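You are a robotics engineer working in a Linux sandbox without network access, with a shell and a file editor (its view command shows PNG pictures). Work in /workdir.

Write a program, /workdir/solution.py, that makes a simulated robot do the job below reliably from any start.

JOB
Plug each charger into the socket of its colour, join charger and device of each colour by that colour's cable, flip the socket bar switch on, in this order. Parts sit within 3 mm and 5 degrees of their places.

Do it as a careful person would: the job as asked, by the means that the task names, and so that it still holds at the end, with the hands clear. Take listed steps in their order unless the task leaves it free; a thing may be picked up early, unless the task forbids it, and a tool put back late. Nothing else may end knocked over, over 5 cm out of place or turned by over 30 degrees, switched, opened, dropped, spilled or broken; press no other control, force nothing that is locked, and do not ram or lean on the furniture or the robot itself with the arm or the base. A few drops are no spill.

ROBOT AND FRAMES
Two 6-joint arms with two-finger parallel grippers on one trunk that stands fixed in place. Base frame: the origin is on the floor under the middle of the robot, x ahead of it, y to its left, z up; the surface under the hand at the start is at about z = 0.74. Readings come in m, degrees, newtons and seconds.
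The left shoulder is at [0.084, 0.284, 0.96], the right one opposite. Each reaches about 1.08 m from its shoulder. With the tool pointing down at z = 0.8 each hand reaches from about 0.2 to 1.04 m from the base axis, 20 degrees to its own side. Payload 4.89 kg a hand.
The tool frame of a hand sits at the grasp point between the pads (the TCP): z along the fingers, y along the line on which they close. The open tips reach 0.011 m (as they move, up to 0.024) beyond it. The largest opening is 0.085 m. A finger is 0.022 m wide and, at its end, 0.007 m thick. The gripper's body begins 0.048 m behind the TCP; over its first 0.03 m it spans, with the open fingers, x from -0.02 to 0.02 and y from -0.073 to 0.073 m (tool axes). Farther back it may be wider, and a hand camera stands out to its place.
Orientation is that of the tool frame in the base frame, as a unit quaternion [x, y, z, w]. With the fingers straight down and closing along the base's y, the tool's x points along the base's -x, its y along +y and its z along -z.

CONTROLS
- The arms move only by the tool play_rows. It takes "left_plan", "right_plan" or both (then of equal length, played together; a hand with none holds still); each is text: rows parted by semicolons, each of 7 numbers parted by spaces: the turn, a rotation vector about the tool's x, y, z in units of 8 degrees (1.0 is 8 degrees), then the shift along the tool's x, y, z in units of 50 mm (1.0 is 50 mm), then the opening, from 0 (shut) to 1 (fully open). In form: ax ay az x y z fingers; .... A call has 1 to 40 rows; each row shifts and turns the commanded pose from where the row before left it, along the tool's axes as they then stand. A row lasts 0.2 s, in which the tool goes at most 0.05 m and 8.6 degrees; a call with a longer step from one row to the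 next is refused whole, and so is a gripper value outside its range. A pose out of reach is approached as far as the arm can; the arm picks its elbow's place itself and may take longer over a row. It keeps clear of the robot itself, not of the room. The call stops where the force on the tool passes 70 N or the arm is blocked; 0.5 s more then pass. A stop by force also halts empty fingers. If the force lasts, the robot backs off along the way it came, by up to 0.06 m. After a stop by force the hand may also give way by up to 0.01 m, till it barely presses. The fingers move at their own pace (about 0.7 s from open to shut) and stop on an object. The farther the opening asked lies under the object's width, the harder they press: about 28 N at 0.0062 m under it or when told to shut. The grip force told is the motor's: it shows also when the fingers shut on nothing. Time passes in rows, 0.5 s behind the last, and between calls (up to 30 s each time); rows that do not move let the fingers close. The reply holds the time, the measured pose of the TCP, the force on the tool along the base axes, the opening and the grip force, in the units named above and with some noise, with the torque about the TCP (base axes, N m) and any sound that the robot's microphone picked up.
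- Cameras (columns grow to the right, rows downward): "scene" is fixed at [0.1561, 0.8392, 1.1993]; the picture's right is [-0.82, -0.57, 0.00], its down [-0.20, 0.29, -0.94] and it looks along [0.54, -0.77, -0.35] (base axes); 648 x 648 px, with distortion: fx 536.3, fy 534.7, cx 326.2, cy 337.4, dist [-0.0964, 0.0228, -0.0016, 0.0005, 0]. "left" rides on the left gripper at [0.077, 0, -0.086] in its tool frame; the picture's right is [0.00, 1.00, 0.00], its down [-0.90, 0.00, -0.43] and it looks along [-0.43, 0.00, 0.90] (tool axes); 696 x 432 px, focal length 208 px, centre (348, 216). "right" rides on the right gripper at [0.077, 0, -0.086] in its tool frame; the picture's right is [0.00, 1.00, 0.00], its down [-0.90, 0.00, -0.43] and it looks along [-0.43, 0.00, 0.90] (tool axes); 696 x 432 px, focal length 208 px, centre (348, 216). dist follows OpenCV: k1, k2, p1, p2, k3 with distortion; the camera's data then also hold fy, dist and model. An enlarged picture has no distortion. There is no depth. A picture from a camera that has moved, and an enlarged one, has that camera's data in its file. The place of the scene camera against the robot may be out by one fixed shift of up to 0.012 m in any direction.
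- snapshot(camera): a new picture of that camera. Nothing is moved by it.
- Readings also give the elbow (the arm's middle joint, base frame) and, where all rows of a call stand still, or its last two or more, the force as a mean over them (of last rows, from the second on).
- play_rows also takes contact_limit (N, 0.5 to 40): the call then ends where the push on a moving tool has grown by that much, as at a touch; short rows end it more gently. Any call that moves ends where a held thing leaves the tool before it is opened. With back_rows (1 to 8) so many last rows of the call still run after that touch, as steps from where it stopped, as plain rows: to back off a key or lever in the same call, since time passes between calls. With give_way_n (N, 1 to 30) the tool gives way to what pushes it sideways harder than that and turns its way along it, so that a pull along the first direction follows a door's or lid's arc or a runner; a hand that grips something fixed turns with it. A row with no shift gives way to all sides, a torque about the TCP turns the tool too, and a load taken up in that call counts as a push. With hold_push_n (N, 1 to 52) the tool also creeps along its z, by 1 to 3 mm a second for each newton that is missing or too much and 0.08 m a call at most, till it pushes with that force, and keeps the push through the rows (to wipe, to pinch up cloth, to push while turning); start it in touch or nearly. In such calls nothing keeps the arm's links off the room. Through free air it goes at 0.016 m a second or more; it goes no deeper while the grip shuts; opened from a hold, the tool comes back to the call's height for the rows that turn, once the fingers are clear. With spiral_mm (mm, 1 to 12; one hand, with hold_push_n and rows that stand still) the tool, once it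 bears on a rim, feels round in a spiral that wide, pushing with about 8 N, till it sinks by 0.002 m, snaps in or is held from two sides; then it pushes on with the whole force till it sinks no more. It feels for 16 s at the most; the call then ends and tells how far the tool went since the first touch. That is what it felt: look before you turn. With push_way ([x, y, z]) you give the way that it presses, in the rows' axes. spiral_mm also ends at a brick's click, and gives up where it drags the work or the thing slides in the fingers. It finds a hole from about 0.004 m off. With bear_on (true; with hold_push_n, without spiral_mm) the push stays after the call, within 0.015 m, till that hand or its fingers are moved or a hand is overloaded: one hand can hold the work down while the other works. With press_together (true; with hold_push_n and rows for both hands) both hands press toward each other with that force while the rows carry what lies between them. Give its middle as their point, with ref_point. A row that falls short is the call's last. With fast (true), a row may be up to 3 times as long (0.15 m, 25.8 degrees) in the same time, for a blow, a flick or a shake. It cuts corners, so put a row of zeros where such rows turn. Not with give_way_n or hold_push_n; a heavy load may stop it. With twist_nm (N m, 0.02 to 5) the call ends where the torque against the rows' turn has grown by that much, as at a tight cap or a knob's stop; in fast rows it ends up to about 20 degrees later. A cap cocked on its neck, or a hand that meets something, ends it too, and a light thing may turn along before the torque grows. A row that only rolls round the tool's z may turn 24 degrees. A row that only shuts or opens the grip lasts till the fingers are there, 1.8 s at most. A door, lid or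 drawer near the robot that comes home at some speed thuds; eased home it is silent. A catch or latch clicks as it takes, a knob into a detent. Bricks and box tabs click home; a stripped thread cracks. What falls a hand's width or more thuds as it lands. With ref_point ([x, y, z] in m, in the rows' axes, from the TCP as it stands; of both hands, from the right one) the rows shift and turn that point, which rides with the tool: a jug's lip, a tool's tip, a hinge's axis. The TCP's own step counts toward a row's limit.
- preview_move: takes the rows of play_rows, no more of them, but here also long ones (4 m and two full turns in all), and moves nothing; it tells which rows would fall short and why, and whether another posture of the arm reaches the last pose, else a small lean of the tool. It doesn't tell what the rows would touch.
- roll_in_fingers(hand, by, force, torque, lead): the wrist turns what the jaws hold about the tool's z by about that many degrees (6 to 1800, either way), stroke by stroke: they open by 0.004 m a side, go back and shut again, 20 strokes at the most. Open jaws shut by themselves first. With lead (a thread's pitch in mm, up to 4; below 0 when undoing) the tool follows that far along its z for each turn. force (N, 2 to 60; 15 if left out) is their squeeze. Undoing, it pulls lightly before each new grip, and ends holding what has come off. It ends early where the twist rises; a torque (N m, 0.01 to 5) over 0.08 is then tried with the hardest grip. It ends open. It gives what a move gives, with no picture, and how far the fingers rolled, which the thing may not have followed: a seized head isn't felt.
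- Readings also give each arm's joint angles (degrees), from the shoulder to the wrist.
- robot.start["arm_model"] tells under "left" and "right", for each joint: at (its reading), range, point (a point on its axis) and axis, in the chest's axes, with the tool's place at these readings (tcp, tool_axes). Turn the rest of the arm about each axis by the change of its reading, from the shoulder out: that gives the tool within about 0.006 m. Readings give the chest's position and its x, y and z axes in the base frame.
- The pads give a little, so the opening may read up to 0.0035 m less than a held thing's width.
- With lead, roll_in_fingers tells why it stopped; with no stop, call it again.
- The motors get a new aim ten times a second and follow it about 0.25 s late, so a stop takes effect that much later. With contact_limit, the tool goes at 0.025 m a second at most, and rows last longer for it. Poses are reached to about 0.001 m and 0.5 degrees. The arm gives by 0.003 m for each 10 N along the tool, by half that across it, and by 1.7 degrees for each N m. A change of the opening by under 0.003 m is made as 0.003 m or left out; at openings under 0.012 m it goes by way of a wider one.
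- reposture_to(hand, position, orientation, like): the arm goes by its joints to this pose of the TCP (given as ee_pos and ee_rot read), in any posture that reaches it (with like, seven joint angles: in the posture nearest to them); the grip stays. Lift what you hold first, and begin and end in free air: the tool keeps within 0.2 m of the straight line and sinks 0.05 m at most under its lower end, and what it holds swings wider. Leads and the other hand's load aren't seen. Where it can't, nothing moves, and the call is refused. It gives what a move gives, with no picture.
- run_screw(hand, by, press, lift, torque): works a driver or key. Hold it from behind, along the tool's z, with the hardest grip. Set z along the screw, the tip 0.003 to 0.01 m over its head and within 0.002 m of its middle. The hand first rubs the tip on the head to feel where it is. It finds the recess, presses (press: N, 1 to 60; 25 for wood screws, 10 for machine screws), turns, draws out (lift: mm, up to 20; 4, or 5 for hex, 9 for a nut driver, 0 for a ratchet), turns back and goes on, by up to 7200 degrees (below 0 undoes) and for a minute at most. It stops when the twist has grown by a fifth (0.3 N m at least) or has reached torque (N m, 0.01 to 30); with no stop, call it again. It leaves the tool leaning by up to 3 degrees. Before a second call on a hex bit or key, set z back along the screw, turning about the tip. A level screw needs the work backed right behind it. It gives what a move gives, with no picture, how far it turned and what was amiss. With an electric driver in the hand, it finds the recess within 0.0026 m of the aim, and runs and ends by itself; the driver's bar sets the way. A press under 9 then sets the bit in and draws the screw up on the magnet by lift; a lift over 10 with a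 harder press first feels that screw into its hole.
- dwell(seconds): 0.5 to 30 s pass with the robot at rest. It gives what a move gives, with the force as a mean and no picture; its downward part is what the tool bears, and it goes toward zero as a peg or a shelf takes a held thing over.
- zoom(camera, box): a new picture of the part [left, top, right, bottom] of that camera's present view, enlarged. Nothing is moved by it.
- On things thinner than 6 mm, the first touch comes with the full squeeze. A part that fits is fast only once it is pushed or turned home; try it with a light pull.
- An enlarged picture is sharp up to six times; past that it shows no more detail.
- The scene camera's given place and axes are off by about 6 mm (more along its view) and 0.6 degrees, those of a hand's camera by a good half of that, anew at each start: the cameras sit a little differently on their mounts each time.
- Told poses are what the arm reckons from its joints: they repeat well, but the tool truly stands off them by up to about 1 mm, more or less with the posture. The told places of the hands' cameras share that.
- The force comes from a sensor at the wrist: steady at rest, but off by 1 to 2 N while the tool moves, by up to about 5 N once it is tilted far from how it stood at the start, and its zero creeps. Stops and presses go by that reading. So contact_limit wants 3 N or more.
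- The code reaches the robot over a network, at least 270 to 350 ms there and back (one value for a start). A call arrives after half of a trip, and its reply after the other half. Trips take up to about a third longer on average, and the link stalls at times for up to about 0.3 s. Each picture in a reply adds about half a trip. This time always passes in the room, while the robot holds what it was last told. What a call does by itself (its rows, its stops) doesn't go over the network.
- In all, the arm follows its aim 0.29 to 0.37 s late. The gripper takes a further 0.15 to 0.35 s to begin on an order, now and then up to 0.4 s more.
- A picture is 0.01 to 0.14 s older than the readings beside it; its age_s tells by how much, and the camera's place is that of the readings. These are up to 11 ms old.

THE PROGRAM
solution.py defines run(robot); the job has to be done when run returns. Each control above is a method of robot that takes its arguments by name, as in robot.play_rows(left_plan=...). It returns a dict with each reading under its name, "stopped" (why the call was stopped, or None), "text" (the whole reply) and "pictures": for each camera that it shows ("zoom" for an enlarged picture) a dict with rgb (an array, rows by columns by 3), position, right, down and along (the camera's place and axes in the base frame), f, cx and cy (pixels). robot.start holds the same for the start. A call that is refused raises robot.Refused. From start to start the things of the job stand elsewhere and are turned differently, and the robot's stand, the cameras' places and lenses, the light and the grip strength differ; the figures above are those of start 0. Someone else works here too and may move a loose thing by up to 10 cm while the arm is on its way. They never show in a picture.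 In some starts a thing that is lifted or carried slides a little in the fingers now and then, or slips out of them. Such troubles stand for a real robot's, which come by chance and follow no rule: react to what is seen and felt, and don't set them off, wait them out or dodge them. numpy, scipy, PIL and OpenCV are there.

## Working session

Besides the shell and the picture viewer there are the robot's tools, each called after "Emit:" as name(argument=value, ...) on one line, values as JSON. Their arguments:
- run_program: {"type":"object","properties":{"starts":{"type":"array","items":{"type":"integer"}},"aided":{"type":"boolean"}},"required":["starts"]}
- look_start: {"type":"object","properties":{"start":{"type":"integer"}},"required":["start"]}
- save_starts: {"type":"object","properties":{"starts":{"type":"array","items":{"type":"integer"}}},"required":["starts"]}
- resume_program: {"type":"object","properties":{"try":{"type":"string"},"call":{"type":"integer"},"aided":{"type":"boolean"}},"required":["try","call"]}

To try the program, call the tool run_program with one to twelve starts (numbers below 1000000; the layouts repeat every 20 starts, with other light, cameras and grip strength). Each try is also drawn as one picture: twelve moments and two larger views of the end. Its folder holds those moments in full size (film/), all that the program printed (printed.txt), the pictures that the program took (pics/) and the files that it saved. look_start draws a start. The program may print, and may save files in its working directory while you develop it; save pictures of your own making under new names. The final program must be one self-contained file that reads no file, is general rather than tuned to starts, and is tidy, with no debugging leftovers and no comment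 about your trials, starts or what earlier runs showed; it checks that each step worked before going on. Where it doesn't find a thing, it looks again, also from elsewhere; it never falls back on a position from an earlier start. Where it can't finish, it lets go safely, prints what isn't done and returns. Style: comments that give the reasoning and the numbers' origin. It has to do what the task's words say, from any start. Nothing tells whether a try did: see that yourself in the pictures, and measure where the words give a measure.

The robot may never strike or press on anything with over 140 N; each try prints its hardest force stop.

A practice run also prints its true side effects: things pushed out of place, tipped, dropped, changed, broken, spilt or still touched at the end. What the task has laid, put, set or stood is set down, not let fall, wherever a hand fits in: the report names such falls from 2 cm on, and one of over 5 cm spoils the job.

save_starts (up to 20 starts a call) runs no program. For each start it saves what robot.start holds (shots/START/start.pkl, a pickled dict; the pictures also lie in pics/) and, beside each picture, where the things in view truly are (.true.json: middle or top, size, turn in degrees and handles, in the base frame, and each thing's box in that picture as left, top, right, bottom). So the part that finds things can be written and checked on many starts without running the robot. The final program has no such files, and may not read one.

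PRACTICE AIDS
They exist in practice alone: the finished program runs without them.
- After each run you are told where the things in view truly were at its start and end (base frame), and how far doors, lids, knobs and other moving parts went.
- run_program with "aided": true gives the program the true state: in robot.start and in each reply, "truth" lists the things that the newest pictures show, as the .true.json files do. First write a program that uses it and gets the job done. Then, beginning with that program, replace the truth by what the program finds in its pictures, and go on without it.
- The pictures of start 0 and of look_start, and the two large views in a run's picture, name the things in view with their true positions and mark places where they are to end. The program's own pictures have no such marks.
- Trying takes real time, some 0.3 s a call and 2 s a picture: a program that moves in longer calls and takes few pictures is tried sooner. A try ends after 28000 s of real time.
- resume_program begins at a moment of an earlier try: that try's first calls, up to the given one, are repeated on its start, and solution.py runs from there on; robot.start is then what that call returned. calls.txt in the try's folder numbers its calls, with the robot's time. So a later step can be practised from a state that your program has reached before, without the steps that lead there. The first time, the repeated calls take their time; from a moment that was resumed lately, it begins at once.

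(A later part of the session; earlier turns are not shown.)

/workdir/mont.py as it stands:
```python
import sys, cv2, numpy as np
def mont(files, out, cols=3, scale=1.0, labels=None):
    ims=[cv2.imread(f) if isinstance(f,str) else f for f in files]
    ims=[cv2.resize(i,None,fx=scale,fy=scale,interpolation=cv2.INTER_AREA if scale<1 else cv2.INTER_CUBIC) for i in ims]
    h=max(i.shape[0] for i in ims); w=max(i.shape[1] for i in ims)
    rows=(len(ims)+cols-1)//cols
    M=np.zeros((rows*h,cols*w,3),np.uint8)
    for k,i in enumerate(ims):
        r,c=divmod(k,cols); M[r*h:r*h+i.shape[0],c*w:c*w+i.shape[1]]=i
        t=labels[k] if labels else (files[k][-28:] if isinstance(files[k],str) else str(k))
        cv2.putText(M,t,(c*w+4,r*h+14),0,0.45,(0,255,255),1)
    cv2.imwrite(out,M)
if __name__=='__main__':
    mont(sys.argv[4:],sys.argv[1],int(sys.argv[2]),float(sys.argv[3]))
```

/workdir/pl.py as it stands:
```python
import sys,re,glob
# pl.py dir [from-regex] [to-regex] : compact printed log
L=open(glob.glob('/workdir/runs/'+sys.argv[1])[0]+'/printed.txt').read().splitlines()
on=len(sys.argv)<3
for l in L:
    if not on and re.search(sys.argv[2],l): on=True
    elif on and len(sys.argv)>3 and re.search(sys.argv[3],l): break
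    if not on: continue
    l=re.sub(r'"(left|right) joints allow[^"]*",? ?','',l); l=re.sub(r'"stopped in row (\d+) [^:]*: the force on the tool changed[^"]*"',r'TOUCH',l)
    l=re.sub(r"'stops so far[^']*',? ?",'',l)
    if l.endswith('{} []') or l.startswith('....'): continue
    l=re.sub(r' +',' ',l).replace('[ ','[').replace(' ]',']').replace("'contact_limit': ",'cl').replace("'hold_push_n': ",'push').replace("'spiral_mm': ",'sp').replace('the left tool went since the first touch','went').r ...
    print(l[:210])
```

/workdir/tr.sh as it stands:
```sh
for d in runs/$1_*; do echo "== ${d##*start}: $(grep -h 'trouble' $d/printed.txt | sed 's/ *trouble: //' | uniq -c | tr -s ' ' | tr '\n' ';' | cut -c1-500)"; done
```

Emit:
run_program(starts=[101,103,105,107,109,110,111,113,114,116,118,119])

```text
start 101: the program ran to its end; ended at 861 s after 407 calls; force stops 0; side effects: none; picture: runs/029_start101/film.png
truly, at the start (base frame, m): red charger middle [0.669, 0.333, 0.775], turned 171.0 degrees; green charger middle [0.657, 0.254, 0.775], turned 171.0 degrees; yellow charger middle [0.575, 0.348, 0.775], turned 171.0 degrees; purple charger middle [0.563, 0.269, 0.775], turned 171.0 degrees; red cable middle [0.634, -0.02, 0.746]; red wide plug middle [0.614, 0.144, 0.748], turned 91.0 degrees; red small plug middle [0.654, 0.143, 0.748], turned 88.0 degrees; green cable middle [0.55, -0.02, 0.746]; green wide plug middle [0.53, 0.144, 0.748], turned 91.0 degrees; green small plug middle [0.57, 0.143, 0.748], turned 87.0 degrees; yellow cable middle [0.634, -0.39, 0.746]; yellow wide plug middle [0.614, -0.226, 0.748], turned 91.0 degrees; yellow small plug middle [0.654, -0.227, 0.748], turned 89.0 degrees; purple cable middle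 [0.55, -0.39, 0.746]; purple wide plug middle [0.53, -0.226, 0.748], turned 91.0 degrees; purple small plug middle [0.57, -0.227, 0.748], turned 89.0 degrees
truly, at the end (base frame, m): red charger middle [0.795, 0.412, 0.782], turned -2.0 degrees; green charger middle [0.795, 0.26, 0.781], turned 1.0 degrees; yellow charger middle [0.795, 0.184, 0.781], turned 25.0 degrees; purple charger middle [0.795, 0.336, 0.781], turned -4.0 degrees; red cable middle [0.611, 0.236, 0.766]; red wide plug middle [0.748, 0.412, 0.781], turned 73.0 degrees; red small plug middle [0.702, 0.056, 0.775], turned -11.0 degrees; green cable middle [0.616, 0.104, 0.765]; green wide plug middle [0.748, 0.26, 0.78], turned 11.0 degrees; green small plug middle [0.698, -0.132, 0.775], turned 67.0 degrees; yellow cable middle [0.599, -0.03, 0.762]; yellow wide plug middle [0.748, 0.184, 0.781], turned 1.0 degrees; yellow small plug middle [0.694, -0.227, 0.782], turned 1.0 degrees; purple cable middle [0.591, 0.143, 0.764]; purple wide plug middle [0.748, 0.336, 0.781], turned 39.0 degrees; purple small plug middle [0.701, -0.038, 0.785], turned 9.0 degrees
 asked; the commanded pose now lies on the row's line, as far along as the tool got"]
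   fit 104 rocker [837.  296.9 821.9  -0.1  -6.9   0. ] 0.99
END True 12 860.3 {} 
.............................................................................................................................................................................................................................................................................................................................................................................................................................................................................................................................................................................................................................................................................................................................................................................................................................................................................................................................................................................................................................................................................................................................................................................................................................................................................................................................................................................................................................................................................................................................................................................................................................................................................................................................................................................................................................................................................................................................................................................................................................................................................................................................................................................................................................................................................................................................................................................................................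.............

start 103: the program ran to its end; ended at 577 s after 306 calls; force stops 0; side effects: none; picture: runs/029_start103/film.png
truly, at the start (base frame, m): red charger middle [0.664, 0.311, 0.775], turned -179.0 degrees; green charger middle [0.666, 0.231, 0.775], turned -179.0 degrees; yellow charger middle [0.569, 0.31, 0.775], turned -179.0 degrees; purple charger middle [0.571, 0.23, 0.775], turned -179.0 degrees; red cable middle [0.634, -0.07, 0.746]; red wide plug middle [0.614, 0.094, 0.748], turned 91.0 degrees; red small plug middle [0.654, 0.093, 0.748], turned 88.0 degrees; green cable middle [0.55, -0.07, 0.746]; green wide plug middle [0.53, 0.094, 0.748], turned 91.0 degrees; green small plug middle [0.57, 0.093, 0.748], turned 87.0 degrees; yellow cable middle [0.634, -0.44, 0.746]; yellow wide plug middle [0.614, -0.276, 0.748], turned 91.0 degrees; yellow small plug middle [0.654, -0.277, 0.748], turned 89.0 degrees; purple cable middle [0.55, -0.44, 0.746]; purple wide plug middle [0.53, -0.276, 0.748], turned 91.0 degrees; purple small plug middle [0.57, -0.277, 0.748], turned 89.0 degrees
truly, at the end (base frame, m): red charger middle [0.795, 0.362, 0.782], turned -71.0 degrees; green charger middle [0.795, 0.21, 0.782], turned -63.0 degrees; yellow charger middle [0.659, 0.176, 0.76], turned 91.0 degrees; purple charger middle [0.795, 0.286, 0.782], turned 90.0 degrees; red cable middle [0.634, -0.07, 0.746]; red wide plug middle [0.614, 0.094, 0.748], turned 99.0 degrees; red small plug middle [0.654, 0.093, 0.748], turned 94.0 degrees; green cable middle [0.55, -0.07, 0.746]; green wide plug middle [0.53, 0.094, 0.748], turned 100.0 degrees; green small plug middle [0.57, 0.093, 0.748], turned 94.0 degrees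; yellow cable middle [0.634, -0.44, 0.746]; yellow wide plug middle [0.614, -0.276, 0.748], turned 91.0 degrees; yellow small plug middle [0.654, -0.277, 0.748], turned 89.0 degrees; purple cable middle [0.55, -0.44, 0.746]; purple wide plug middle [0.53, -0.276, 0.748], turned 91.0 degrees; purple small plug middle [0.57, -0.277, 0.748], turned 89.0 degrees
 wide plug, purple wide plug, red small plug, yellow small plug, green small plug, purple small plug, switch.
END False 3 576.4 {'red charger': 1, 'yellow charger': 7} 
.............................................................................................................................................................................................................................................................................................................................................................................................................................................................................................................................................................................................................................................................................................................................................................................................................................................................................................................................................................................................................................................................................................................................................................................................................................................................................................................................................................................................................................................................................................................................................................................................................................................................................................................................................................................................................................................................................................................................................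.............................................................................................................................................................................................................................................................................................................................................................................................................................................................................

start 105: the program ran to its end; ended at 792 s after 396 calls; force stops 0; side effects: none; picture: runs/029_start105/film.png
truly, at the start (base frame, m): red charger middle [0.607, 0.35, 0.775], turned -180.0 degrees; green charger middle [0.607, 0.27, 0.775], turned -180.0 degrees; yellow charger middle [0.512, 0.35, 0.775], turned -180.0 degrees; purple charger middle [0.512, 0.27, 0.775], turned 180.0 degrees; red cable middle [0.584, -0.02, 0.746]; red wide plug middle [0.564, 0.144, 0.748], turned 91.0 degrees; red small plug middle [0.604, 0.143, 0.748], turned 88.0 degrees; green cable middle [0.5, -0.02, 0.746]; green wide plug middle [0.48, 0.144, 0.748], turned 91.0 degrees; green small plug middle [0.52, 0.143, 0.748], turned 87.0 degrees; yellow cable middle [0.584, -0.39, 0.746]; yellow wide plug middle [0.564, -0.226, 0.748], turned 91.0 degrees; yellow small plug middle [0.604, -0.227, 0.748], turned 89.0 degrees; purple cable middle [0.5, -0.39, 0.746]; purple wide plug middle [0.48, -0.226, 0.748], turned 91.0 degrees; purple small plug middle [0.52, -0.227, 0.748], turned 89.0 degrees
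truly, at the end (base frame, m): red charger middle [0.745, 0.412, 0.781], turned -22.0 degrees; green charger middle [0.745, 0.26, 0.781], turned 9.0 degrees; yellow charger middle [0.744, 0.184, 0.781], turned 1.0 degrees; purple charger middle [0.745, 0.336, 0.781], turned 40.0 degrees; red cable middle [0.562, 0.231, 0.764]; red wide plug middle [0.698, 0.412, 0.779], turned -12.0 degrees; red small plug middle [0.652, 0.051, 0.775], turned -25.0 degrees; green cable middle [0.57, 0.101, 0.765]; green wide plug middle [0.698, 0.26, 0.78], turned -3.0 degrees; green small plug middle [0.651, -0.137, 0.775], turned 73.0 degrees; yellow cable middle [0.552, -0.034, 0.763]; yellow wide plug middle [0.698, 0.183, 0.779], turned -4.0 degrees; yellow small plug middle [0.649, -0.231, 0.782], turned 9.0 degrees; purple cable middle [0.541, 0.145, 0.765]; purple wide plug middle [0.698, 0.336, 0.781], turned -7.0 degrees; purple small plug middle [0.652, -0.043, 0.785], turned -35.0 degrees
 asked; the commanded pose now lies on the row's line, as far along as the tool got"]
   fit 102 rocker [787.8 298.2 821.1   0.   -6.7   0. ] 0.99
END True 12 792.2 {} 
............................................................................................................................................................................................................................................................................................................................................................................................................................................................................................................................................................................................................................................................................................................................................................................................................................................................................................................................................................................................................................................................................................................................................................................................................................................................................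..............................................................................................................................................................................................................................................................................................................................................................................................................................................................................................................................................................................................................................................................................................................................................................................................................................................................................................................................................................................................................................................................................................................................................

start 107: the program ran to its end; ended at 938 s after 420 calls; force stops 0; side effects: none; picture: runs/029_start107/film.png
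truly, at the start (base frame, m): red charger middle [0.708, 0.341, 0.775], turned 167.0 degrees; green charger middle [0.69, 0.263, 0.775], turned 167.0 degrees; yellow charger middle [0.615, 0.362, 0.775], turned 167.0 degrees; purple charger middle [0.597, 0.284, 0.775], turned 167.0 degrees; red cable middle [0.634, -0.02, 0.746]; red wide plug middle [0.614, 0.144, 0.748], turned 91.0 degrees; red small plug middle [0.654, 0.143, 0.748], turned 88.0 degrees; green cable middle [0.55, -0.02, 0.746]; green wide plug middle [0.53, 0.144, 0.748], turned 91.0 degrees; green small plug middle [0.57, 0.143, 0.748], turned 87.0 degrees; yellow cable middle [0.634, -0.39, 0.746]; yellow wide plug middle [0.614, -0.226, 0.748], turned 91.0 degrees; yellow small plug middle [0.654, -0.227, 0.748], turned 89.0 degrees; purple cable middle [0.55, -0.39, 0.746]; purple wide plug middle [0.53, -0.226, 0.748], turned 91.0 degrees; purple small plug middle [0.57, -0.227, 0.748], turned 89.0 degrees
truly, at the end (base frame, m): red charger middle [0.795, 0.412, 0.781], turned 36.0 degrees; green charger middle [0.795, 0.26, 0.782], turned 50.0 degrees; yellow charger middle [0.795, 0.184, 0.781], turned -49.0 degrees; purple charger middle [0.795, 0.336, 0.781], turned 19.0 degrees; red cable middle [0.592, 0.255, 0.762]; red wide plug middle [0.748, 0.412, 0.781], turned 32.0 degrees; red small plug middle [0.694, 0.059, 0.775], turned -2.0 degrees; green cable middle [0.603, 0.088, 0.761]; green wide plug middle [0.748, 0.26, 0.782], turned 94.0 degrees; green small plug middle [0.694, -0.13, 0.775], turned 9.0 degrees; yellow cable middle [0.6, -0.037, 0.765]; yellow wide plug middle [0.748, 0.184, 0.78], turned -21.0 degrees; yellow small plug middle [0.691, -0.224, 0.782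], turned 1.0 degrees; purple cable middle [0.588, 0.143, 0.764]; purple wide plug middle [0.748, 0.336, 0.781], turned 34.0 degrees; purple small plug middle [0.695, -0.036, 0.785], turned -15.0 degrees
as the tool got"]
   fit 107 rocker [838.5 298.1 821.6  -0.1  -6.5   0. ] 0.98
   missed left [ 330.  420. 1010.] [0.7 2.  1. ]
END True 12 937.6 {'yellow charger': 1} 
...........................................................................................................................................................................................................................................................................................................................................................................................................................................................................................................................................................................................................................................................................................................................................................................................................................................................................................................................................................................................................................................................................................................................................................................................................................................................................................................................................................................................................................................................................................................................................................................................................................................................................................................................................................................................................................................................................................................................................................................................................................................................................................................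...............................................................................................................................................................................................................................................................................................................

start 109: the program ran to its end; ended at 916 s after 415 calls; force stops 0; side effects: none; picture: runs/029_start109/film.png
truly, at the start (base frame, m): red charger middle [0.737, 0.348, 0.775], turned 176.0 degrees; green charger middle [0.732, 0.269, 0.775], turned 176.0 degrees; yellow charger middle [0.642, 0.354, 0.775], turned 176.0 degrees; purple charger middle [0.637, 0.275, 0.775], turned 176.0 degrees; red cable middle [0.684, -0.02, 0.746]; red wide plug middle [0.664, 0.144, 0.748], turned 91.0 degrees; red small plug middle [0.704, 0.143, 0.748], turned 88.0 degrees; green cable middle [0.6, -0.02, 0.746]; green wide plug middle [0.58, 0.144, 0.748], turned 91.0 degrees; green small plug middle [0.62, 0.143, 0.748], turned 87.0 degrees; yellow cable middle [0.684, -0.39, 0.746]; yellow wide plug middle [0.664, -0.226, 0.748], turned 91.0 degrees; yellow small plug middle [0.704, -0.227, 0.748], turned 89.0 degrees; purple cable middle [0.6, -0.39, 0.746]; purple wide plug middle [0.58, -0.226, 0.748], turned 91.0 degrees; purple small plug middle [0.62, -0.227, 0.748], turned 89.0 degrees
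truly, at the end (base frame, m): red charger middle [0.845, 0.412, 0.781], turned 0.0 degrees; green charger middle [0.845, 0.26, 0.782], turned -18.0 degrees; yellow charger middle [0.845, 0.184, 0.781], turned -24.0 degrees; purple charger middle [0.845, 0.336, 0.781], turned 0.0 degrees; red cable middle [0.642, 0.254, 0.763]; red wide plug middle [0.798, 0.412, 0.781], turned -22.0 degrees; red small plug middle [0.746, 0.058, 0.775], turned -1.0 degrees; green cable middle [0.654, 0.088, 0.762]; green wide plug middle [0.798, 0.26, 0.782], turned -116.0 degrees; green small plug middle [0.746, -0.131, 0.775], turned 79.0 degrees; yellow cable middle [0.651, -0.035, 0.765]; yellow wide plug middle [0.798, 0.184, 0.781], turned -37.0 degrees; yellow small plug middle [0.745, -0.226, 0.782], turned 46.0 degrees; purple cable middle [0.639, 0.142, 0.764]; purple wide plug middle [0.798, 0.336, 0.781], turned -14.0 degrees; purple small plug middle [0.745, -0.038, 0.784], turned 1.0 degrees
 asked; the commanded pose now lies on the row's line, as far along as the tool got"]
   fit 106 rocker [888.  298.  821.3  -0.   -5.8   0. ] 0.78
END True 12 915.4 {} 
.......................................................................................................................................................................................................................................................................................................................................................................................................................................................................................................................................................................................................................................................................................................................................................................................................................................................................................................................................................................................................................................................................................................................................................................................................................................................................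...................................................................................................................................................................................................................................................................................................................................................................................................................................................................................................................................................................................................................................................................................................................................................................................................................................................................................................................................................................................................................................................................................................................................................

start 110: the program ran to its end; ended at 915 s after 432 calls; force stops 0; side effects: none; picture: runs/029_start110/film.png
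truly, at the start (base frame, m): red charger middle [0.823, 0.279, 0.775], turned 178.0 degrees; green charger middle [0.82, 0.199, 0.775], turned 178.0 degrees; yellow charger middle [0.728, 0.282, 0.775], turned 178.0 degrees; purple charger middle [0.725, 0.202, 0.775], turned 178.0 degrees; red cable middle [0.734, -0.07, 0.746]; red wide plug middle [0.714, 0.094, 0.748], turned 91.0 degrees; red small plug middle [0.754, 0.093, 0.748], turned 88.0 degrees; green cable middle [0.65, -0.07, 0.746]; green wide plug middle [0.63, 0.094, 0.748], turned 91.0 degrees; green small plug middle [0.67, 0.093, 0.748], turned 87.0 degrees; yellow cable middle [0.734, -0.44, 0.746]; yellow wide plug middle [0.714, -0.276, 0.748], turned 91.0 degrees; yellow small plug middle [0.754, -0.277, 0.748], turned 89.0 degrees; purple cable middle [0.65, -0.44, 0.746]; purple wide plug middle [0.63, -0.276, 0.748], turned 91.0 degrees; purple small plug middle [0.67, -0.277, 0.748], turned 89.0 degrees
truly, at the end (base frame, m): red charger middle [0.895, 0.362, 0.782], turned 60.0 degrees; green charger middle [0.895, 0.21, 0.781], turned 29.0 degrees; yellow charger middle [0.895, 0.134, 0.781], turned 2.0 degrees; purple charger middle [0.895, 0.286, 0.781], turned 0.0 degrees; red cable middle [0.689, 0.201, 0.761]; red wide plug middle [0.848, 0.362, 0.782], turned -85.0 degrees; red small plug middle [0.794, 0.008, 0.775], turned 61.0 degrees; green cable middle [0.702, 0.029, 0.762]; green wide plug middle [0.848, 0.21, 0.781], turned 101.0 degrees; green small plug middle [0.794, -0.181, 0.775], turned 1.0 degrees; yellow cable middle [0.695, -0.07, 0.762]; yellow wide plug middle [0.848, 0.134, 0.781], turned 72.0 degrees; yellow small plug middle [0.793, -0.275, 0.782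], turned 25.0 degrees; purple cable middle [0.69, 0.099, 0.763]; purple wide plug middle [0.848, 0.286, 0.781], turned 35.0 degrees; purple small plug middle [0.795, -0.087, 0.785], turned -6.0 degrees
e, as far along as the tool got"]
   fit 109 rocker [937.9 248.1 822.3  -0.   -6.9   0. ] 0.88
   missed left [ 330.  420. 1010.] [-0.8 -1.3 -1.7]
END True 12 914.8 {} 
............................................................................................................................................................................................................................................................................................................................................................................................................................................................................................................................................................................................................................................................................................................................................................................................................................................................................................................................................................................................................................................................................................................................................................................................................................................................................................................................................................................................................................................................................................................................................................................................................................................................................................................................................................................................................................................................................................................................................................................................................................................................................................................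..............................................................................................................................................................................................................................................................................................................

start 111: the program ran to its end; ended at 899 s after 426 calls; force stops 0; side effects: none; picture: runs/029_start111/film.png
truly, at the start (base frame, m): red charger middle [0.729, 0.357, 0.775], turned 175.0 degrees; green charger middle [0.721, 0.277, 0.775], turned 175.0 degrees; yellow charger middle [0.634, 0.365, 0.775], turned 175.0 degrees; purple charger middle [0.627, 0.286, 0.775], turned 175.0 degrees; red cable middle [0.684, -0.02, 0.746]; red wide plug middle [0.664, 0.144, 0.748], turned 91.0 degrees; red small plug middle [0.704, 0.143, 0.748], turned 88.0 degrees; green cable middle [0.6, -0.02, 0.746]; green wide plug middle [0.58, 0.144, 0.748], turned 91.0 degrees; green small plug middle [0.62, 0.143, 0.748], turned 87.0 degrees; yellow cable middle [0.684, -0.39, 0.746]; yellow wide plug middle [0.664, -0.226, 0.748], turned 91.0 degrees; yellow small plug middle [0.704, -0.227, 0.748], turned 89.0 degrees; purple cable middle [0.6, -0.39, 0.746]; purple wide plug middle [0.58, -0.226, 0.748], turned 91.0 degrees; purple small plug middle [0.62, -0.227, 0.748], turned 89.0 degrees
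truly, at the end (base frame, m): red charger middle [0.845, 0.412, 0.782], turned -7.0 degrees; green charger middle [0.845, 0.26, 0.782], turned 74.0 degrees; yellow charger middle [0.845, 0.184, 0.781], turned -15.0 degrees; purple charger middle [0.845, 0.336, 0.781], turned 61.0 degrees; red cable middle [0.644, 0.25, 0.763]; red wide plug middle [0.798, 0.412, 0.781], turned 37.0 degrees; red small plug middle [0.747, 0.056, 0.775], turned 48.0 degrees; green cable middle [0.658, 0.082, 0.761]; green wide plug middle [0.798, 0.26, 0.782], turned -72.0 degrees; green small plug middle [0.752, -0.134, 0.775], turned -53.0 degrees; yellow cable middle [0.655, -0.037, 0.766]; yellow wide plug middle [0.798, 0.183, 0.78], turned -9.0 degrees; yellow small plug middle [0.753, -0.227, 0.782], turned 2.0 degrees; purple cable middle [0.642, 0.14, 0.764]; purple wide plug middle [0.798, 0.336, 0.781], turned 4.0 degrees; purple small plug middle [0.75, -0.04, 0.785], turned 12.0 degrees
 asked; the commanded pose now lies on the row's line, as far along as the tool got"]
   fit 106 rocker [887.7 298.3 821.1   0.1  -6.7   0. ] 0.97
END True 12 898.5 {} 
...............................................................................................................................................................................................................................................................................................................................................................................................................................................................................................................................................................................................................................................................................................................................................................................................................................................................................................................................................................................................................................................................................................................................................................................................................................................................................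...........................................................................................................................................................................................................................................................................................................................................................................................................................................................................................................................................................................................................................................................................................................................................................................................................................................................................................................................................................................................................................................................................................................................................

start 113: the program ran to its end; ended at 936 s after 424 calls; force stops 0; side effects: none; picture: runs/029_start113/film.png
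truly, at the start (base frame, m): red charger middle [0.714, 0.306, 0.775], turned -177.0 degrees; green charger middle [0.718, 0.226, 0.775], turned -177.0 degrees; yellow charger middle [0.619, 0.301, 0.775], turned -177.0 degrees; purple charger middle [0.623, 0.221, 0.775], turned -177.0 degrees; red cable middle [0.684, -0.07, 0.746]; red wide plug middle [0.664, 0.094, 0.748], turned 91.0 degrees; red small plug middle [0.704, 0.093, 0.748], turned 88.0 degrees; green cable middle [0.6, -0.07, 0.746]; green wide plug middle [0.58, 0.094, 0.748], turned 91.0 degrees; green small plug middle [0.62, 0.093, 0.748], turned 87.0 degrees; yellow cable middle [0.684, -0.44, 0.746]; yellow wide plug middle [0.664, -0.276, 0.748], turned 91.0 degrees; yellow small plug middle [0.704, -0.277, 0.748], turned 89.0 degrees; purple cable middle [0.6, -0.44, 0.746]; purple wide plug middle [0.58, -0.276, 0.748], turned 91.0 degrees; purple small plug middle [0.62, -0.277, 0.748], turned 89.0 degrees
truly, at the end (base frame, m): red charger middle [0.845, 0.362, 0.781], turned 30.0 degrees; green charger middle [0.845, 0.21, 0.781], turned -16.0 degrees; yellow charger middle [0.845, 0.134, 0.782], turned 79.0 degrees; purple charger middle [0.845, 0.286, 0.781], turned -60.0 degrees; red cable middle [0.639, 0.197, 0.764]; red wide plug middle [0.798, 0.362, 0.781], turned -6.0 degrees; red small plug middle [0.759, 0.014, 0.775], turned -4.0 degrees; green cable middle [0.654, 0.046, 0.762]; green wide plug middle [0.798, 0.21, 0.781], turned 1.0 degrees; green small plug middle [0.749, -0.176, 0.775], turned -1.0 degrees; yellow cable middle [0.649, -0.079, 0.762]; yellow wide plug middle [0.798, 0.134, 0.782], turned 101.0 degrees; yellow small plug middle [0.744, -0.271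, 0.782], turned 20.0 degrees; purple cable middle [0.642, 0.094, 0.764]; purple wide plug middle [0.798, 0.286, 0.781], turned -70.0 degrees; purple small plug middle [0.754, -0.082, 0.784], turned -1.0 degrees
e, as far along as the tool got"]
   fit 106 rocker [888.6 248.  822.1   0.   -6.7   0. ] 0.99
   missed left [ 330.  420. 1010.] [-1.1 -1.6 -2.3]
END True 12 935.9 {} 
...................................................................................................................................................................................................................................................................................................................................................................................................................................................................................................................................................................................................................................................................................................................................................................................................................................................................................................................................................................................................................................................................................................................................................................................................................................................................................................................................................................................................................................................................................................................................................................................................................................................................................................................................................................................................................................................................................................................................................................................................................................................................................................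.......................................................................................................................................................................................................................................................................................................................

start 114: the program ran to its end; ended at 854 s after 412 calls; force stops 0; side effects: none; picture: runs/029_start114/film.png
truly, at the start (base frame, m): red charger middle [0.776, 0.351, 0.775], turned 171.0 degrees; green charger middle [0.764, 0.272, 0.775], turned 171.0 degrees; yellow charger middle [0.682, 0.366, 0.775], turned 171.0 degrees; purple charger middle [0.67, 0.286, 0.775], turned 171.0 degrees; red cable middle [0.734, -0.02, 0.746]; red wide plug middle [0.714, 0.144, 0.748], turned 91.0 degrees; red small plug middle [0.754, 0.143, 0.748], turned 88.0 degrees; green cable middle [0.65, -0.02, 0.746]; green wide plug middle [0.63, 0.144, 0.748], turned 91.0 degrees; green small plug middle [0.67, 0.143, 0.748], turned 87.0 degrees; yellow cable middle [0.734, -0.39, 0.746]; yellow wide plug middle [0.714, -0.226, 0.748], turned 91.0 degrees; yellow small plug middle [0.754, -0.227, 0.748], turned 89.0 degrees; purple cable middle [0.65, -0.39, 0.746]; purple wide plug middle [0.63, -0.226, 0.748], turned 91.0 degrees; purple small plug middle [0.67, -0.227, 0.748], turned 89.0 degrees
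truly, at the end (base frame, m): red charger middle [0.895, 0.412, 0.782], turned 67.0 degrees; green charger middle [0.894, 0.26, 0.781], turned -25.0 degrees; yellow charger middle [0.895, 0.184, 0.781], turned 6.0 degrees; purple charger middle [0.895, 0.336, 0.782], turned -72.0 degrees; red cable middle [0.692, 0.254, 0.764]; red wide plug middle [0.848, 0.412, 0.781], turned 32.0 degrees; red small plug middle [0.793, 0.057, 0.775], turned 0.0 degrees; green cable middle [0.704, 0.088, 0.761]; green wide plug middle [0.848, 0.26, 0.779], turned -32.0 degrees; green small plug middle [0.794, -0.132, 0.775], turned 65.0 degrees; yellow cable middle [0.7, -0.033, 0.766]; yellow wide plug middle [0.848, 0.183, 0.781], turned -28.0 degrees; yellow small plug middle [0.794, -0.226, 0.782], turned 5.0 degrees; purple cable middle [0.689, 0.141, 0.764]; purple wide plug middle [0.848, 0.336, 0.781], turned -53.0 degrees; purple small plug middle [0.794, -0.038, 0.785], turned 18.0 degrees
 asked; the commanded pose now lies on the row's line, as far along as the tool got"]
   fit 105 rocker [937.3 298.  821.5  -0.   -6.7   0. ] 0.93
END True 12 854.1 {} 
...........................................................................................................................................................................................................................................................................................................................................................................................................................................................................................................................................................................................................................................................................................................................................................................................................................................................................................................................................................................................................................................................................................................................................................................................................................................................................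...............................................................................................................................................................................................................................................................................................................................................................................................................................................................................................................................................................................................................................................................................................................................................................................................................................................................................................................................................................................................................................................................................................................................................

start 116: the program ran to its end; ended at 816 s after 396 calls; force stops 0; side effects: none; picture: runs/029_start116/film.png
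truly, at the start (base frame, m): red charger middle [0.671, 0.347, 0.775], turned -172.0 degrees; green charger middle [0.682, 0.268, 0.775], turned -172.0 degrees; yellow charger middle [0.577, 0.333, 0.775], turned -172.0 degrees; purple charger middle [0.588, 0.254, 0.775], turned -172.0 degrees; red cable middle [0.634, -0.02, 0.746]; red wide plug middle [0.614, 0.144, 0.748], turned 91.0 degrees; red small plug middle [0.654, 0.143, 0.748], turned 88.0 degrees; green cable middle [0.55, -0.02, 0.746]; green wide plug middle [0.53, 0.144, 0.748], turned 91.0 degrees; green small plug middle [0.57, 0.143, 0.748], turned 87.0 degrees; yellow cable middle [0.634, -0.39, 0.746]; yellow wide plug middle [0.614, -0.226, 0.748], turned 91.0 degrees; yellow small plug middle [0.654, -0.227, 0.748], turned 89.0 degrees; purple cable middle [0.55, -0.39, 0.746]; purple wide plug middle [0.53, -0.226, 0.748], turned 91.0 degrees; purple small plug middle [0.57, -0.227, 0.748], turned 89.0 degrees
truly, at the end (base frame, m): red charger middle [0.795, 0.412, 0.782], turned 4.0 degrees; green charger middle [0.795, 0.26, 0.781], turned 20.0 degrees; yellow charger middle [0.795, 0.184, 0.782], turned 60.0 degrees; purple charger middle [0.795, 0.336, 0.782], turned -70.0 degrees; red cable middle [0.61, 0.232, 0.764]; red wide plug middle [0.748, 0.412, 0.781], turned 36.0 degrees; red small plug middle [0.704, 0.058, 0.775], turned -23.0 degrees; green cable middle [0.619, 0.105, 0.766]; green wide plug middle [0.748, 0.26, 0.781], turned 5.0 degrees; green small plug middle [0.704, -0.131, 0.775], turned 65.0 degrees; yellow cable middle [0.606, -0.039, 0.765]; yellow wide plug middle [0.748, 0.184, 0.781], turned 65.0 degrees; yellow small plug middle [0.702, -0.226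, 0.782], turned -26.0 degrees; purple cable middle [0.592, 0.147, 0.766]; purple wide plug middle [0.748, 0.336, 0.781], turned 3.0 degrees; purple small plug middle [0.704, -0.038, 0.785], turned 0.0 degrees
 asked; the commanded pose now lies on the row's line, as far along as the tool got"]
   fit 102 rocker [838.4 298.3 821.2  -0.   -6.6   0. ] 0.97
END True 12 815.7 {} 
.....................................................................................................................................................................................................................................................................................................................................................................................................................................................................................................................................................................................................................................................................................................................................................................................................................................................................................................................................................................................................................................................................................................................................................................................................................................................................................................................................................................................................................................................................................................................................................................................................................................................................................................................................................................................................................................................................................................................................................................................................................................................................................................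.....................................................................................................................................................................................................................................................................................................................

start 118: the program ran to its end; ended at 948 s after 437 calls; force stops 0; side effects: none; picture: runs/029_start118/film.png
truly, at the start (base frame, m): red charger middle [0.829, 0.291, 0.775], turned 171.0 degrees; green charger middle [0.817, 0.212, 0.775], turned 171.0 degrees; yellow charger middle [0.735, 0.306, 0.775], turned 171.0 degrees; purple charger middle [0.723, 0.227, 0.775], turned 171.0 degrees; red cable middle [0.734, -0.07, 0.746]; red wide plug middle [0.714, 0.094, 0.748], turned 91.0 degrees; red small plug middle [0.754, 0.093, 0.748], turned 88.0 degrees; green cable middle [0.65, -0.07, 0.746]; green wide plug middle [0.63, 0.094, 0.748], turned 91.0 degrees; green small plug middle [0.67, 0.093, 0.748], turned 87.0 degrees; yellow cable middle [0.734, -0.44, 0.746]; yellow wide plug middle [0.714, -0.276, 0.748], turned 91.0 degrees; yellow small plug middle [0.754, -0.277, 0.748], turned 89.0 degrees; purple cable middle [0.65, -0.44, 0.746]; purple wide plug middle [0.63, -0.276, 0.748], turned 91.0 degrees; purple small plug middle [0.67, -0.277, 0.748], turned 89.0 degrees
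truly, at the end (base frame, m): red charger middle [0.895, 0.362, 0.781], turned -19.0 degrees; green charger middle [0.895, 0.21, 0.782], turned -67.0 degrees; yellow charger middle [0.895, 0.134, 0.782], turned -81.0 degrees; purple charger middle [0.895, 0.286, 0.781], turned 0.0 degrees; red cable middle [0.69, 0.201, 0.761]; red wide plug middle [0.848, 0.362, 0.781], turned 24.0 degrees; red small plug middle [0.793, 0.006, 0.775], turned 0.0 degrees; green cable middle [0.705, 0.028, 0.761]; green wide plug middle [0.848, 0.21, 0.781], turned -26.0 degrees; green small plug middle [0.798, -0.184, 0.775], turned 73.0 degrees; yellow cable middle [0.699, -0.073, 0.762]; yellow wide plug middle [0.848, 0.134, 0.781], turned -50.0 degrees; yellow small plug middle [0.799, -0.278, 0.782], turned -10.0 degrees; purple cable middle [0.692, 0.098, 0.762]; purple wide plug middle [0.848, 0.286, 0.779], turned -12.0 degrees; purple small plug middle [0.796, -0.09, 0.785], turned 27.0 degrees
 asked; the commanded pose now lies on the row's line, as far along as the tool got"]
   fit 110 rocker [938.3 248.2 821.7   0.1  -6.9   0. ] 0.98
END True 12 948.0 {} 
........................................................................................................................................................................................................................................................................................................................................................................................................................................................................................................................................................................................................................................................................................................................................................................................................................................................................................................................................................................................................................................................................................................................................................................................................................................................................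..................................................................................................................................................................................................................................................................................................................................................................................................................................................................................................................................................................................................................................................................................................................................................................................................................................................................................................................................................................................................................................................................................................................................................

start 119: the program ran to its end; ended at 799 s after 392 calls; force stops 0; side effects: none; picture: runs/029_start119/film.png
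truly, at the start (base frame, m): red charger middle [0.698, 0.342, 0.775], turned -178.0 degrees; green charger middle [0.7, 0.262, 0.775], turned -178.0 degrees; yellow charger middle [0.603, 0.339, 0.775], turned -178.0 degrees; purple charger middle [0.605, 0.259, 0.775], turned -178.0 degrees; red cable middle [0.634, -0.02, 0.746]; red wide plug middle [0.614, 0.144, 0.748], turned 91.0 degrees; red small plug middle [0.654, 0.143, 0.748], turned 88.0 degrees; green cable middle [0.55, -0.02, 0.746]; green wide plug middle [0.53, 0.144, 0.748], turned 91.0 degrees; green small plug middle [0.57, 0.143, 0.748], turned 87.0 degrees; yellow cable middle [0.634, -0.39, 0.746]; yellow wide plug middle [0.614, -0.226, 0.748], turned 91.0 degrees; yellow small plug middle [0.654, -0.227, 0.748], turned 89.0 degrees; purple cable middle [0.55, -0.39, 0.746]; purple wide plug middle [0.53, -0.226, 0.748], turned 91.0 degrees; purple small plug middle [0.57, -0.227, 0.748], turned 89.0 degrees
truly, at the end (base frame, m): red charger middle [0.795, 0.412, 0.782], turned 0.0 degrees; green charger middle [0.795, 0.26, 0.781], turned -61.0 degrees; yellow charger middle [0.795, 0.184, 0.781], turned -12.0 degrees; purple charger middle [0.795, 0.336, 0.781], turned -22.0 degrees; red cable middle [0.592, 0.254, 0.763]; red wide plug middle [0.748, 0.412, 0.781], turned 58.0 degrees; red small plug middle [0.689, 0.054, 0.775], turned 2.0 degrees; green cable middle [0.604, 0.082, 0.762]; green wide plug middle [0.748, 0.26, 0.781], turned -21.0 degrees; green small plug middle [0.694, -0.134, 0.775], turned 65.0 degrees; yellow cable middle [0.603, -0.038, 0.766]; yellow wide plug middle [0.748, 0.184, 0.781], turned -10.0 degrees; yellow small plug middle [0.695, -0.228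, 0.782], turned 54.0 degrees; purple cable middle [0.589, 0.14, 0.764]; purple wide plug middle [0.748, 0.336, 0.781], turned -1.0 degrees; purple small plug middle [0.693, -0.04, 0.785], turned 3.0 degrees
 asked; the commanded pose now lies on the row's line, as far along as the tool got"]
   fit 102 rocker [838.5 298.1 821.5   0.   -6.3   0. ] 0.96
END True 12 798.4 {} 
.......................................................................................................................................................................................................................................................................................................................................................................................................................................................................................................................................................................................................................................................................................................................................................................................................................................................................................................................................................................................................................................................................................................................................................................................................................................................................................................................................................................................................................................................................................................................................................................................................................................................................................................................................................................................................................................................................................................................................................................................................................................................................................................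...................................................................................................................................................................................................................................................................................................................
```

```bash
cd /workdir && sh tr.sh 029 2>/dev/null | cut -c1-200 | head -60; python3 pl.py 029_start103 "===== yellow charger 0" "===== .* 2" | cut -c1-220 | head -120
```

```text
== 101: 
== 103:  1 a finger met something beside the red charger; 1 it slipped out of the fingers; 1 the fingers closed to 26.7 mm on the yellow charger; 1 the fingers closed to 27.2 mm on the yellow charger;
== 105: 
== 107:  1 the fingers closed to 0.0 mm on the yellow charger;
== 109: 
== 110: 
== 111: 
== 113: 
== 114: 
== 116: 
== 118: 
== 119: 
===== yellow charger 0 left t 239.7
 fit 47 lying [560.6 310.2 775.8 1. 0.1 1.1] 0.89
 l t 250.8 [561.4 310.2 788.] [0.9 -0.2 0.] F [0.3 0 0.3] o 58.8 {cl8} []
 closed 40.0 [561.4 310.2 788.3] [0.9 -0.2 0.]
 carry [560.6 310.2 705.4 133.8] 799.55
 l t 255.6 [677.6 170. 811.8] [0. -0.2 0.1] F [-0.1 0.5 -0.5] o 19.2 {} ['stopped in row 10 (left hand): the held thing left the tool; the commanded pose is now the measured one']
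 trouble: it slipped out of the fingers
loose rw[614 93 748 90] yw[614 -277 748 89] gw[530 93 748 90] pw[530 -277 748 90] rs[654 93 748 90] ys[653 -277 748 90] gs[570 93 748 90] ps[569 -277 748 90] yc[646 156 775 3]
```

View /workdir/runs/029_start103/film.png

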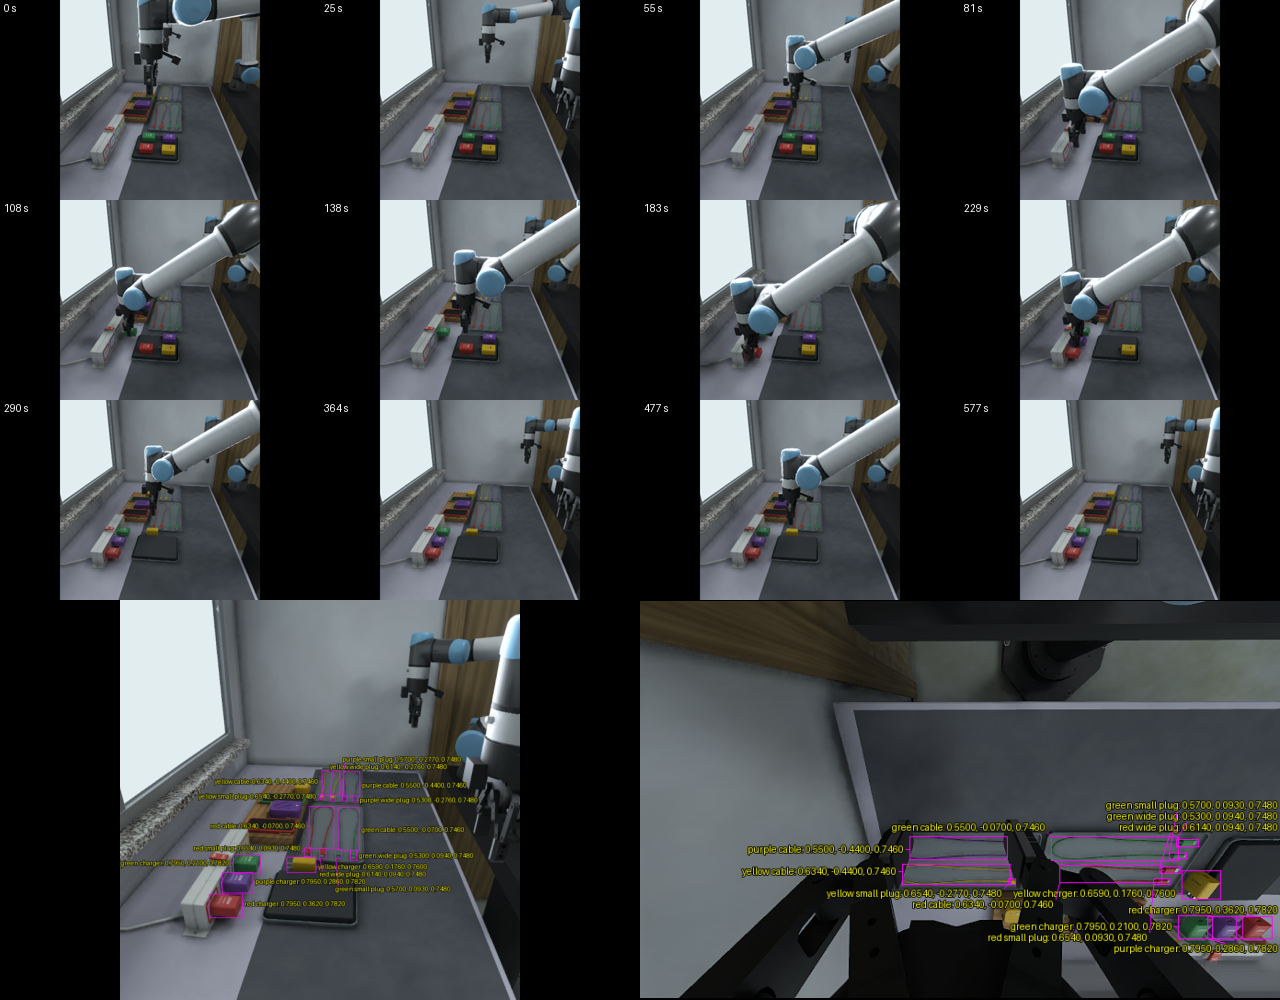

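```bash
cd /workdir && python3 pl.py 029_start103 "===== yellow charger 1" "===== .* 4" | cut -c1-200 | head -60; cat lm.py; ls runs/029_start103 | head -80 | tr '\n' ' '
```

```text
===== yellow charger 1 left t 261.1
 fit 50 lying [656.7 161.8 761.5 3.1 6.3 -2.1] 0.20
 fit 50 slanted [652.1 166.1 762. 6.1 7.2 5.8] 0.44
 fit 52 lying [646.9 168.2 771.1 2.2 -4.4 -3.5] 0.54
 fit 52 slanted [645.9 168. 771.9 2.5 -3.6 -6.6] 0.57
 l t 278.3 [647.7 167.6 783.6] [2.2 0.2 -0.] F [0.4 0.4 0.2] o 52.4 {cl8} []
 closed 26.700000000000003 [647.6 168. 784.4] [2.2 0.2 -0.]
 trouble: the fingers closed to 26.7 mm on the yellow charger
loose rw[614 93 748 90] yw[614 -277 748 89] gw[530 93 748 90] pw[530 -277 748 90] rs[654 93 748 90] ys[653 -277 748 90] gs[570 93 748 90] ps[569 -277 748 90] yc[646 163 776 2]
===== yellow charger 2 left t 285.7
 fit 55 lying [655.1 172.3 758. 1.4 -3.1 -2.1] 0.45
 fit 55 slanted [654.8 172.1 758. 1.4 -3.1 -4.3] 0.44
 fit 57 lying [654.4 172.3 758.5 1.5 -2.7 -3.] 0.41
 fit 57 slanted [651. 174. 763. 4.5 6.5 1.7] 0.42
 fit 59 lying [654.6 172.3 758.5 1.7 -2.2 -2.7] 0.43
 fit 59 slanted [651. 174.2 763.3 5.5 9.2 3.8] 0.41
 fit 61 lying [645.7 175.7 772.2 2.2 -0.5 -4.4] 0.46
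 fit 61 slanted [646.3 175.6 772.1 0.6 -6. -6.7] 0.40
 fit 63 lying [652.2 172.2 768.1 2.3 -1. 1.] 0.11
 fit 63 slanted [647. 176.2 770.9 0.9 -4.1 -3.9] 0.51
 l t 316.8 [647.5 176.6 783.5] [0.8 0.3 -0.] F [0.7 0 -0.2] o 58.4 {cl8} []
 closed 27.2 [647.6 175.8 785.7] [0.8 0.3 0.1]
 trouble: the fingers closed to 27.2 mm on the yellow charger
loose rw[614 93 748 90] yw[614 -277 748 89] gw[530 93 748 90] pw[530 -277 748 90] rs[654 93 748 90] ys[653 -277 748 90] gs[570 93 748 90] ps[569 -277 748 90] yc[647 171 776 1]
===== yellow charger 3 left t 323.9
 elsewhere yellow charger [664.3 183.5 743.8 -179. 0 0.]
 elsewhere yellow charger [642.9 169.2 754.3 2.7 0 0.]
 fit 70 lying [652.3 181.5 762.3 1.3 0.5 -2.5] 0.42
 fit 70 slanted [652.3 181.5 762.3 1.3 0.7 -2.4] 0.43
 elsewhere yellow charger [664.8 183.2 743. -178.7 0 0.]
 missed right [664.2 213.2 843.] [1.8 -1.3 0.5]
 elsewhere yellow charger [658.5 172. 774.6 1.7 0 0.]
 fit 76 lying [655.9 178.6 756.5 1.4 -0.2 6.6] 0.30
 fit 76 slanted [657.7 178.9 753.6 1.2 0.3 1.4] 0.49
 fit 78 lying [647. 182.9 770.1 1.1 0 -7.7] 0.41
 fit 78 slanted [647.3 183.5 771.3 -0.4 -5.4 -5.5] 0.38
 trouble: the yellow charger could not be made out
loose rw[614 93 748 90] yw[614 -277 748 89] gw[530 93 748 90] pw[530 -277 748 90] rs[654 93 748 90] ys[653 -277 748 90] gs[570 93 748 90] ps[569 -277 748 90] yc[656 182 754 1]
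import sys,pickle,glob,cv2
from mont import mont
# lm.py dir tags|a:b cols scale
d=glob.glob('runs/'+sys.argv[1]+'*')[0]
L=pickle.load(open(d+'/log.pkl','rb'))
q=sys.argv[2]
if ':' in q: a,b=map(int,q.split(':')); K=range(a,min(b,len(L)))
elif q[0].isdigit(): K=list(map(int,q.split(',')))
else: K=[i for i,l in enumerate(L) if l['tag'] in q.split(',')]
mont([L[k]['pic']['rgb'][...,::-1].copy() for k in K],sys.argv[5] if len(sys.argv)>5 else 'v/a.png',int(sys.argv[3]) if len(sys.argv)>3 else 3,float(sys.argv[4]) if len(sys.argv)>4 else .75,['%d %s'%(k,L[k]['tag']) for k in K])
calls.txt film film.png fit_020_port.jpg fit_022_port.jpg fit_024_port.jpg fit_026_port.jpg fit_029_lying.jpg fit_030_held.jpg fit_031_held.jpg fit_034_lying.jpg fit_037_lying.jpg fit_038_held.jpg fit_039_held.jpg fit_042_lying.jpg fit_043_held.jpg fit_044_held.jpg fit_047_lying.jpg fit_050_lying.jpg fit_050_slanted.jpg fit_052_lying.jpg fit_052_slanted.jpg fit_055_lying.jpg fit_055_slanted.jpg fit_057_lying.jpg fit_057_slanted.jpg fit_059_lying.jpg fit_059_slanted.jpg fit_061_lying.jpg fit_061_slanted.jpg fit_063_lying.jpg fit_063_slanted.jpg fit_070_lying.jpg fit_070_slanted.jpg fit_076_lying.jpg fit_076_slanted.jpg fit_078_lying.jpg fit_078_slanted.jpg fit_081_lying.jpg fit_081_slanted.jpg fit_083_lying.jpg fit_083_slanted.jpg fit_093_lying.jpg fit_093_slanted.jpg fit_096_lying.jpg fit_096_slanted.jpg fit_098_lying.jpg fit_098_slanted.jpg fit_104_lying.jpg fit_104_slanted.jpg fit_106_lying.jpg fit_106_slanted.jpg fit_108_lying.jpg fit_108_slanted.jpg fit_115_lying.jpg fit_115_slanted.jpg fit_117_lying.jpg fit_117_slanted.jpg log.pkl pics printed.txt solution.py state_131.2.pkl state_147.9.pkl state_191.3.pkl state_237.2.pkl state_258.8.pkl state_283.6.pkl state_321.8.pkl state_393.8.pkl state_466.6.pkl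 state_523.3.pkl state_83.4.pkl 
```

```bash
cd /workdir && python3 lm.py 029_start103 43,45,46,47,48,49,50,51,53 3 0.8
```

```text
(no output)
```

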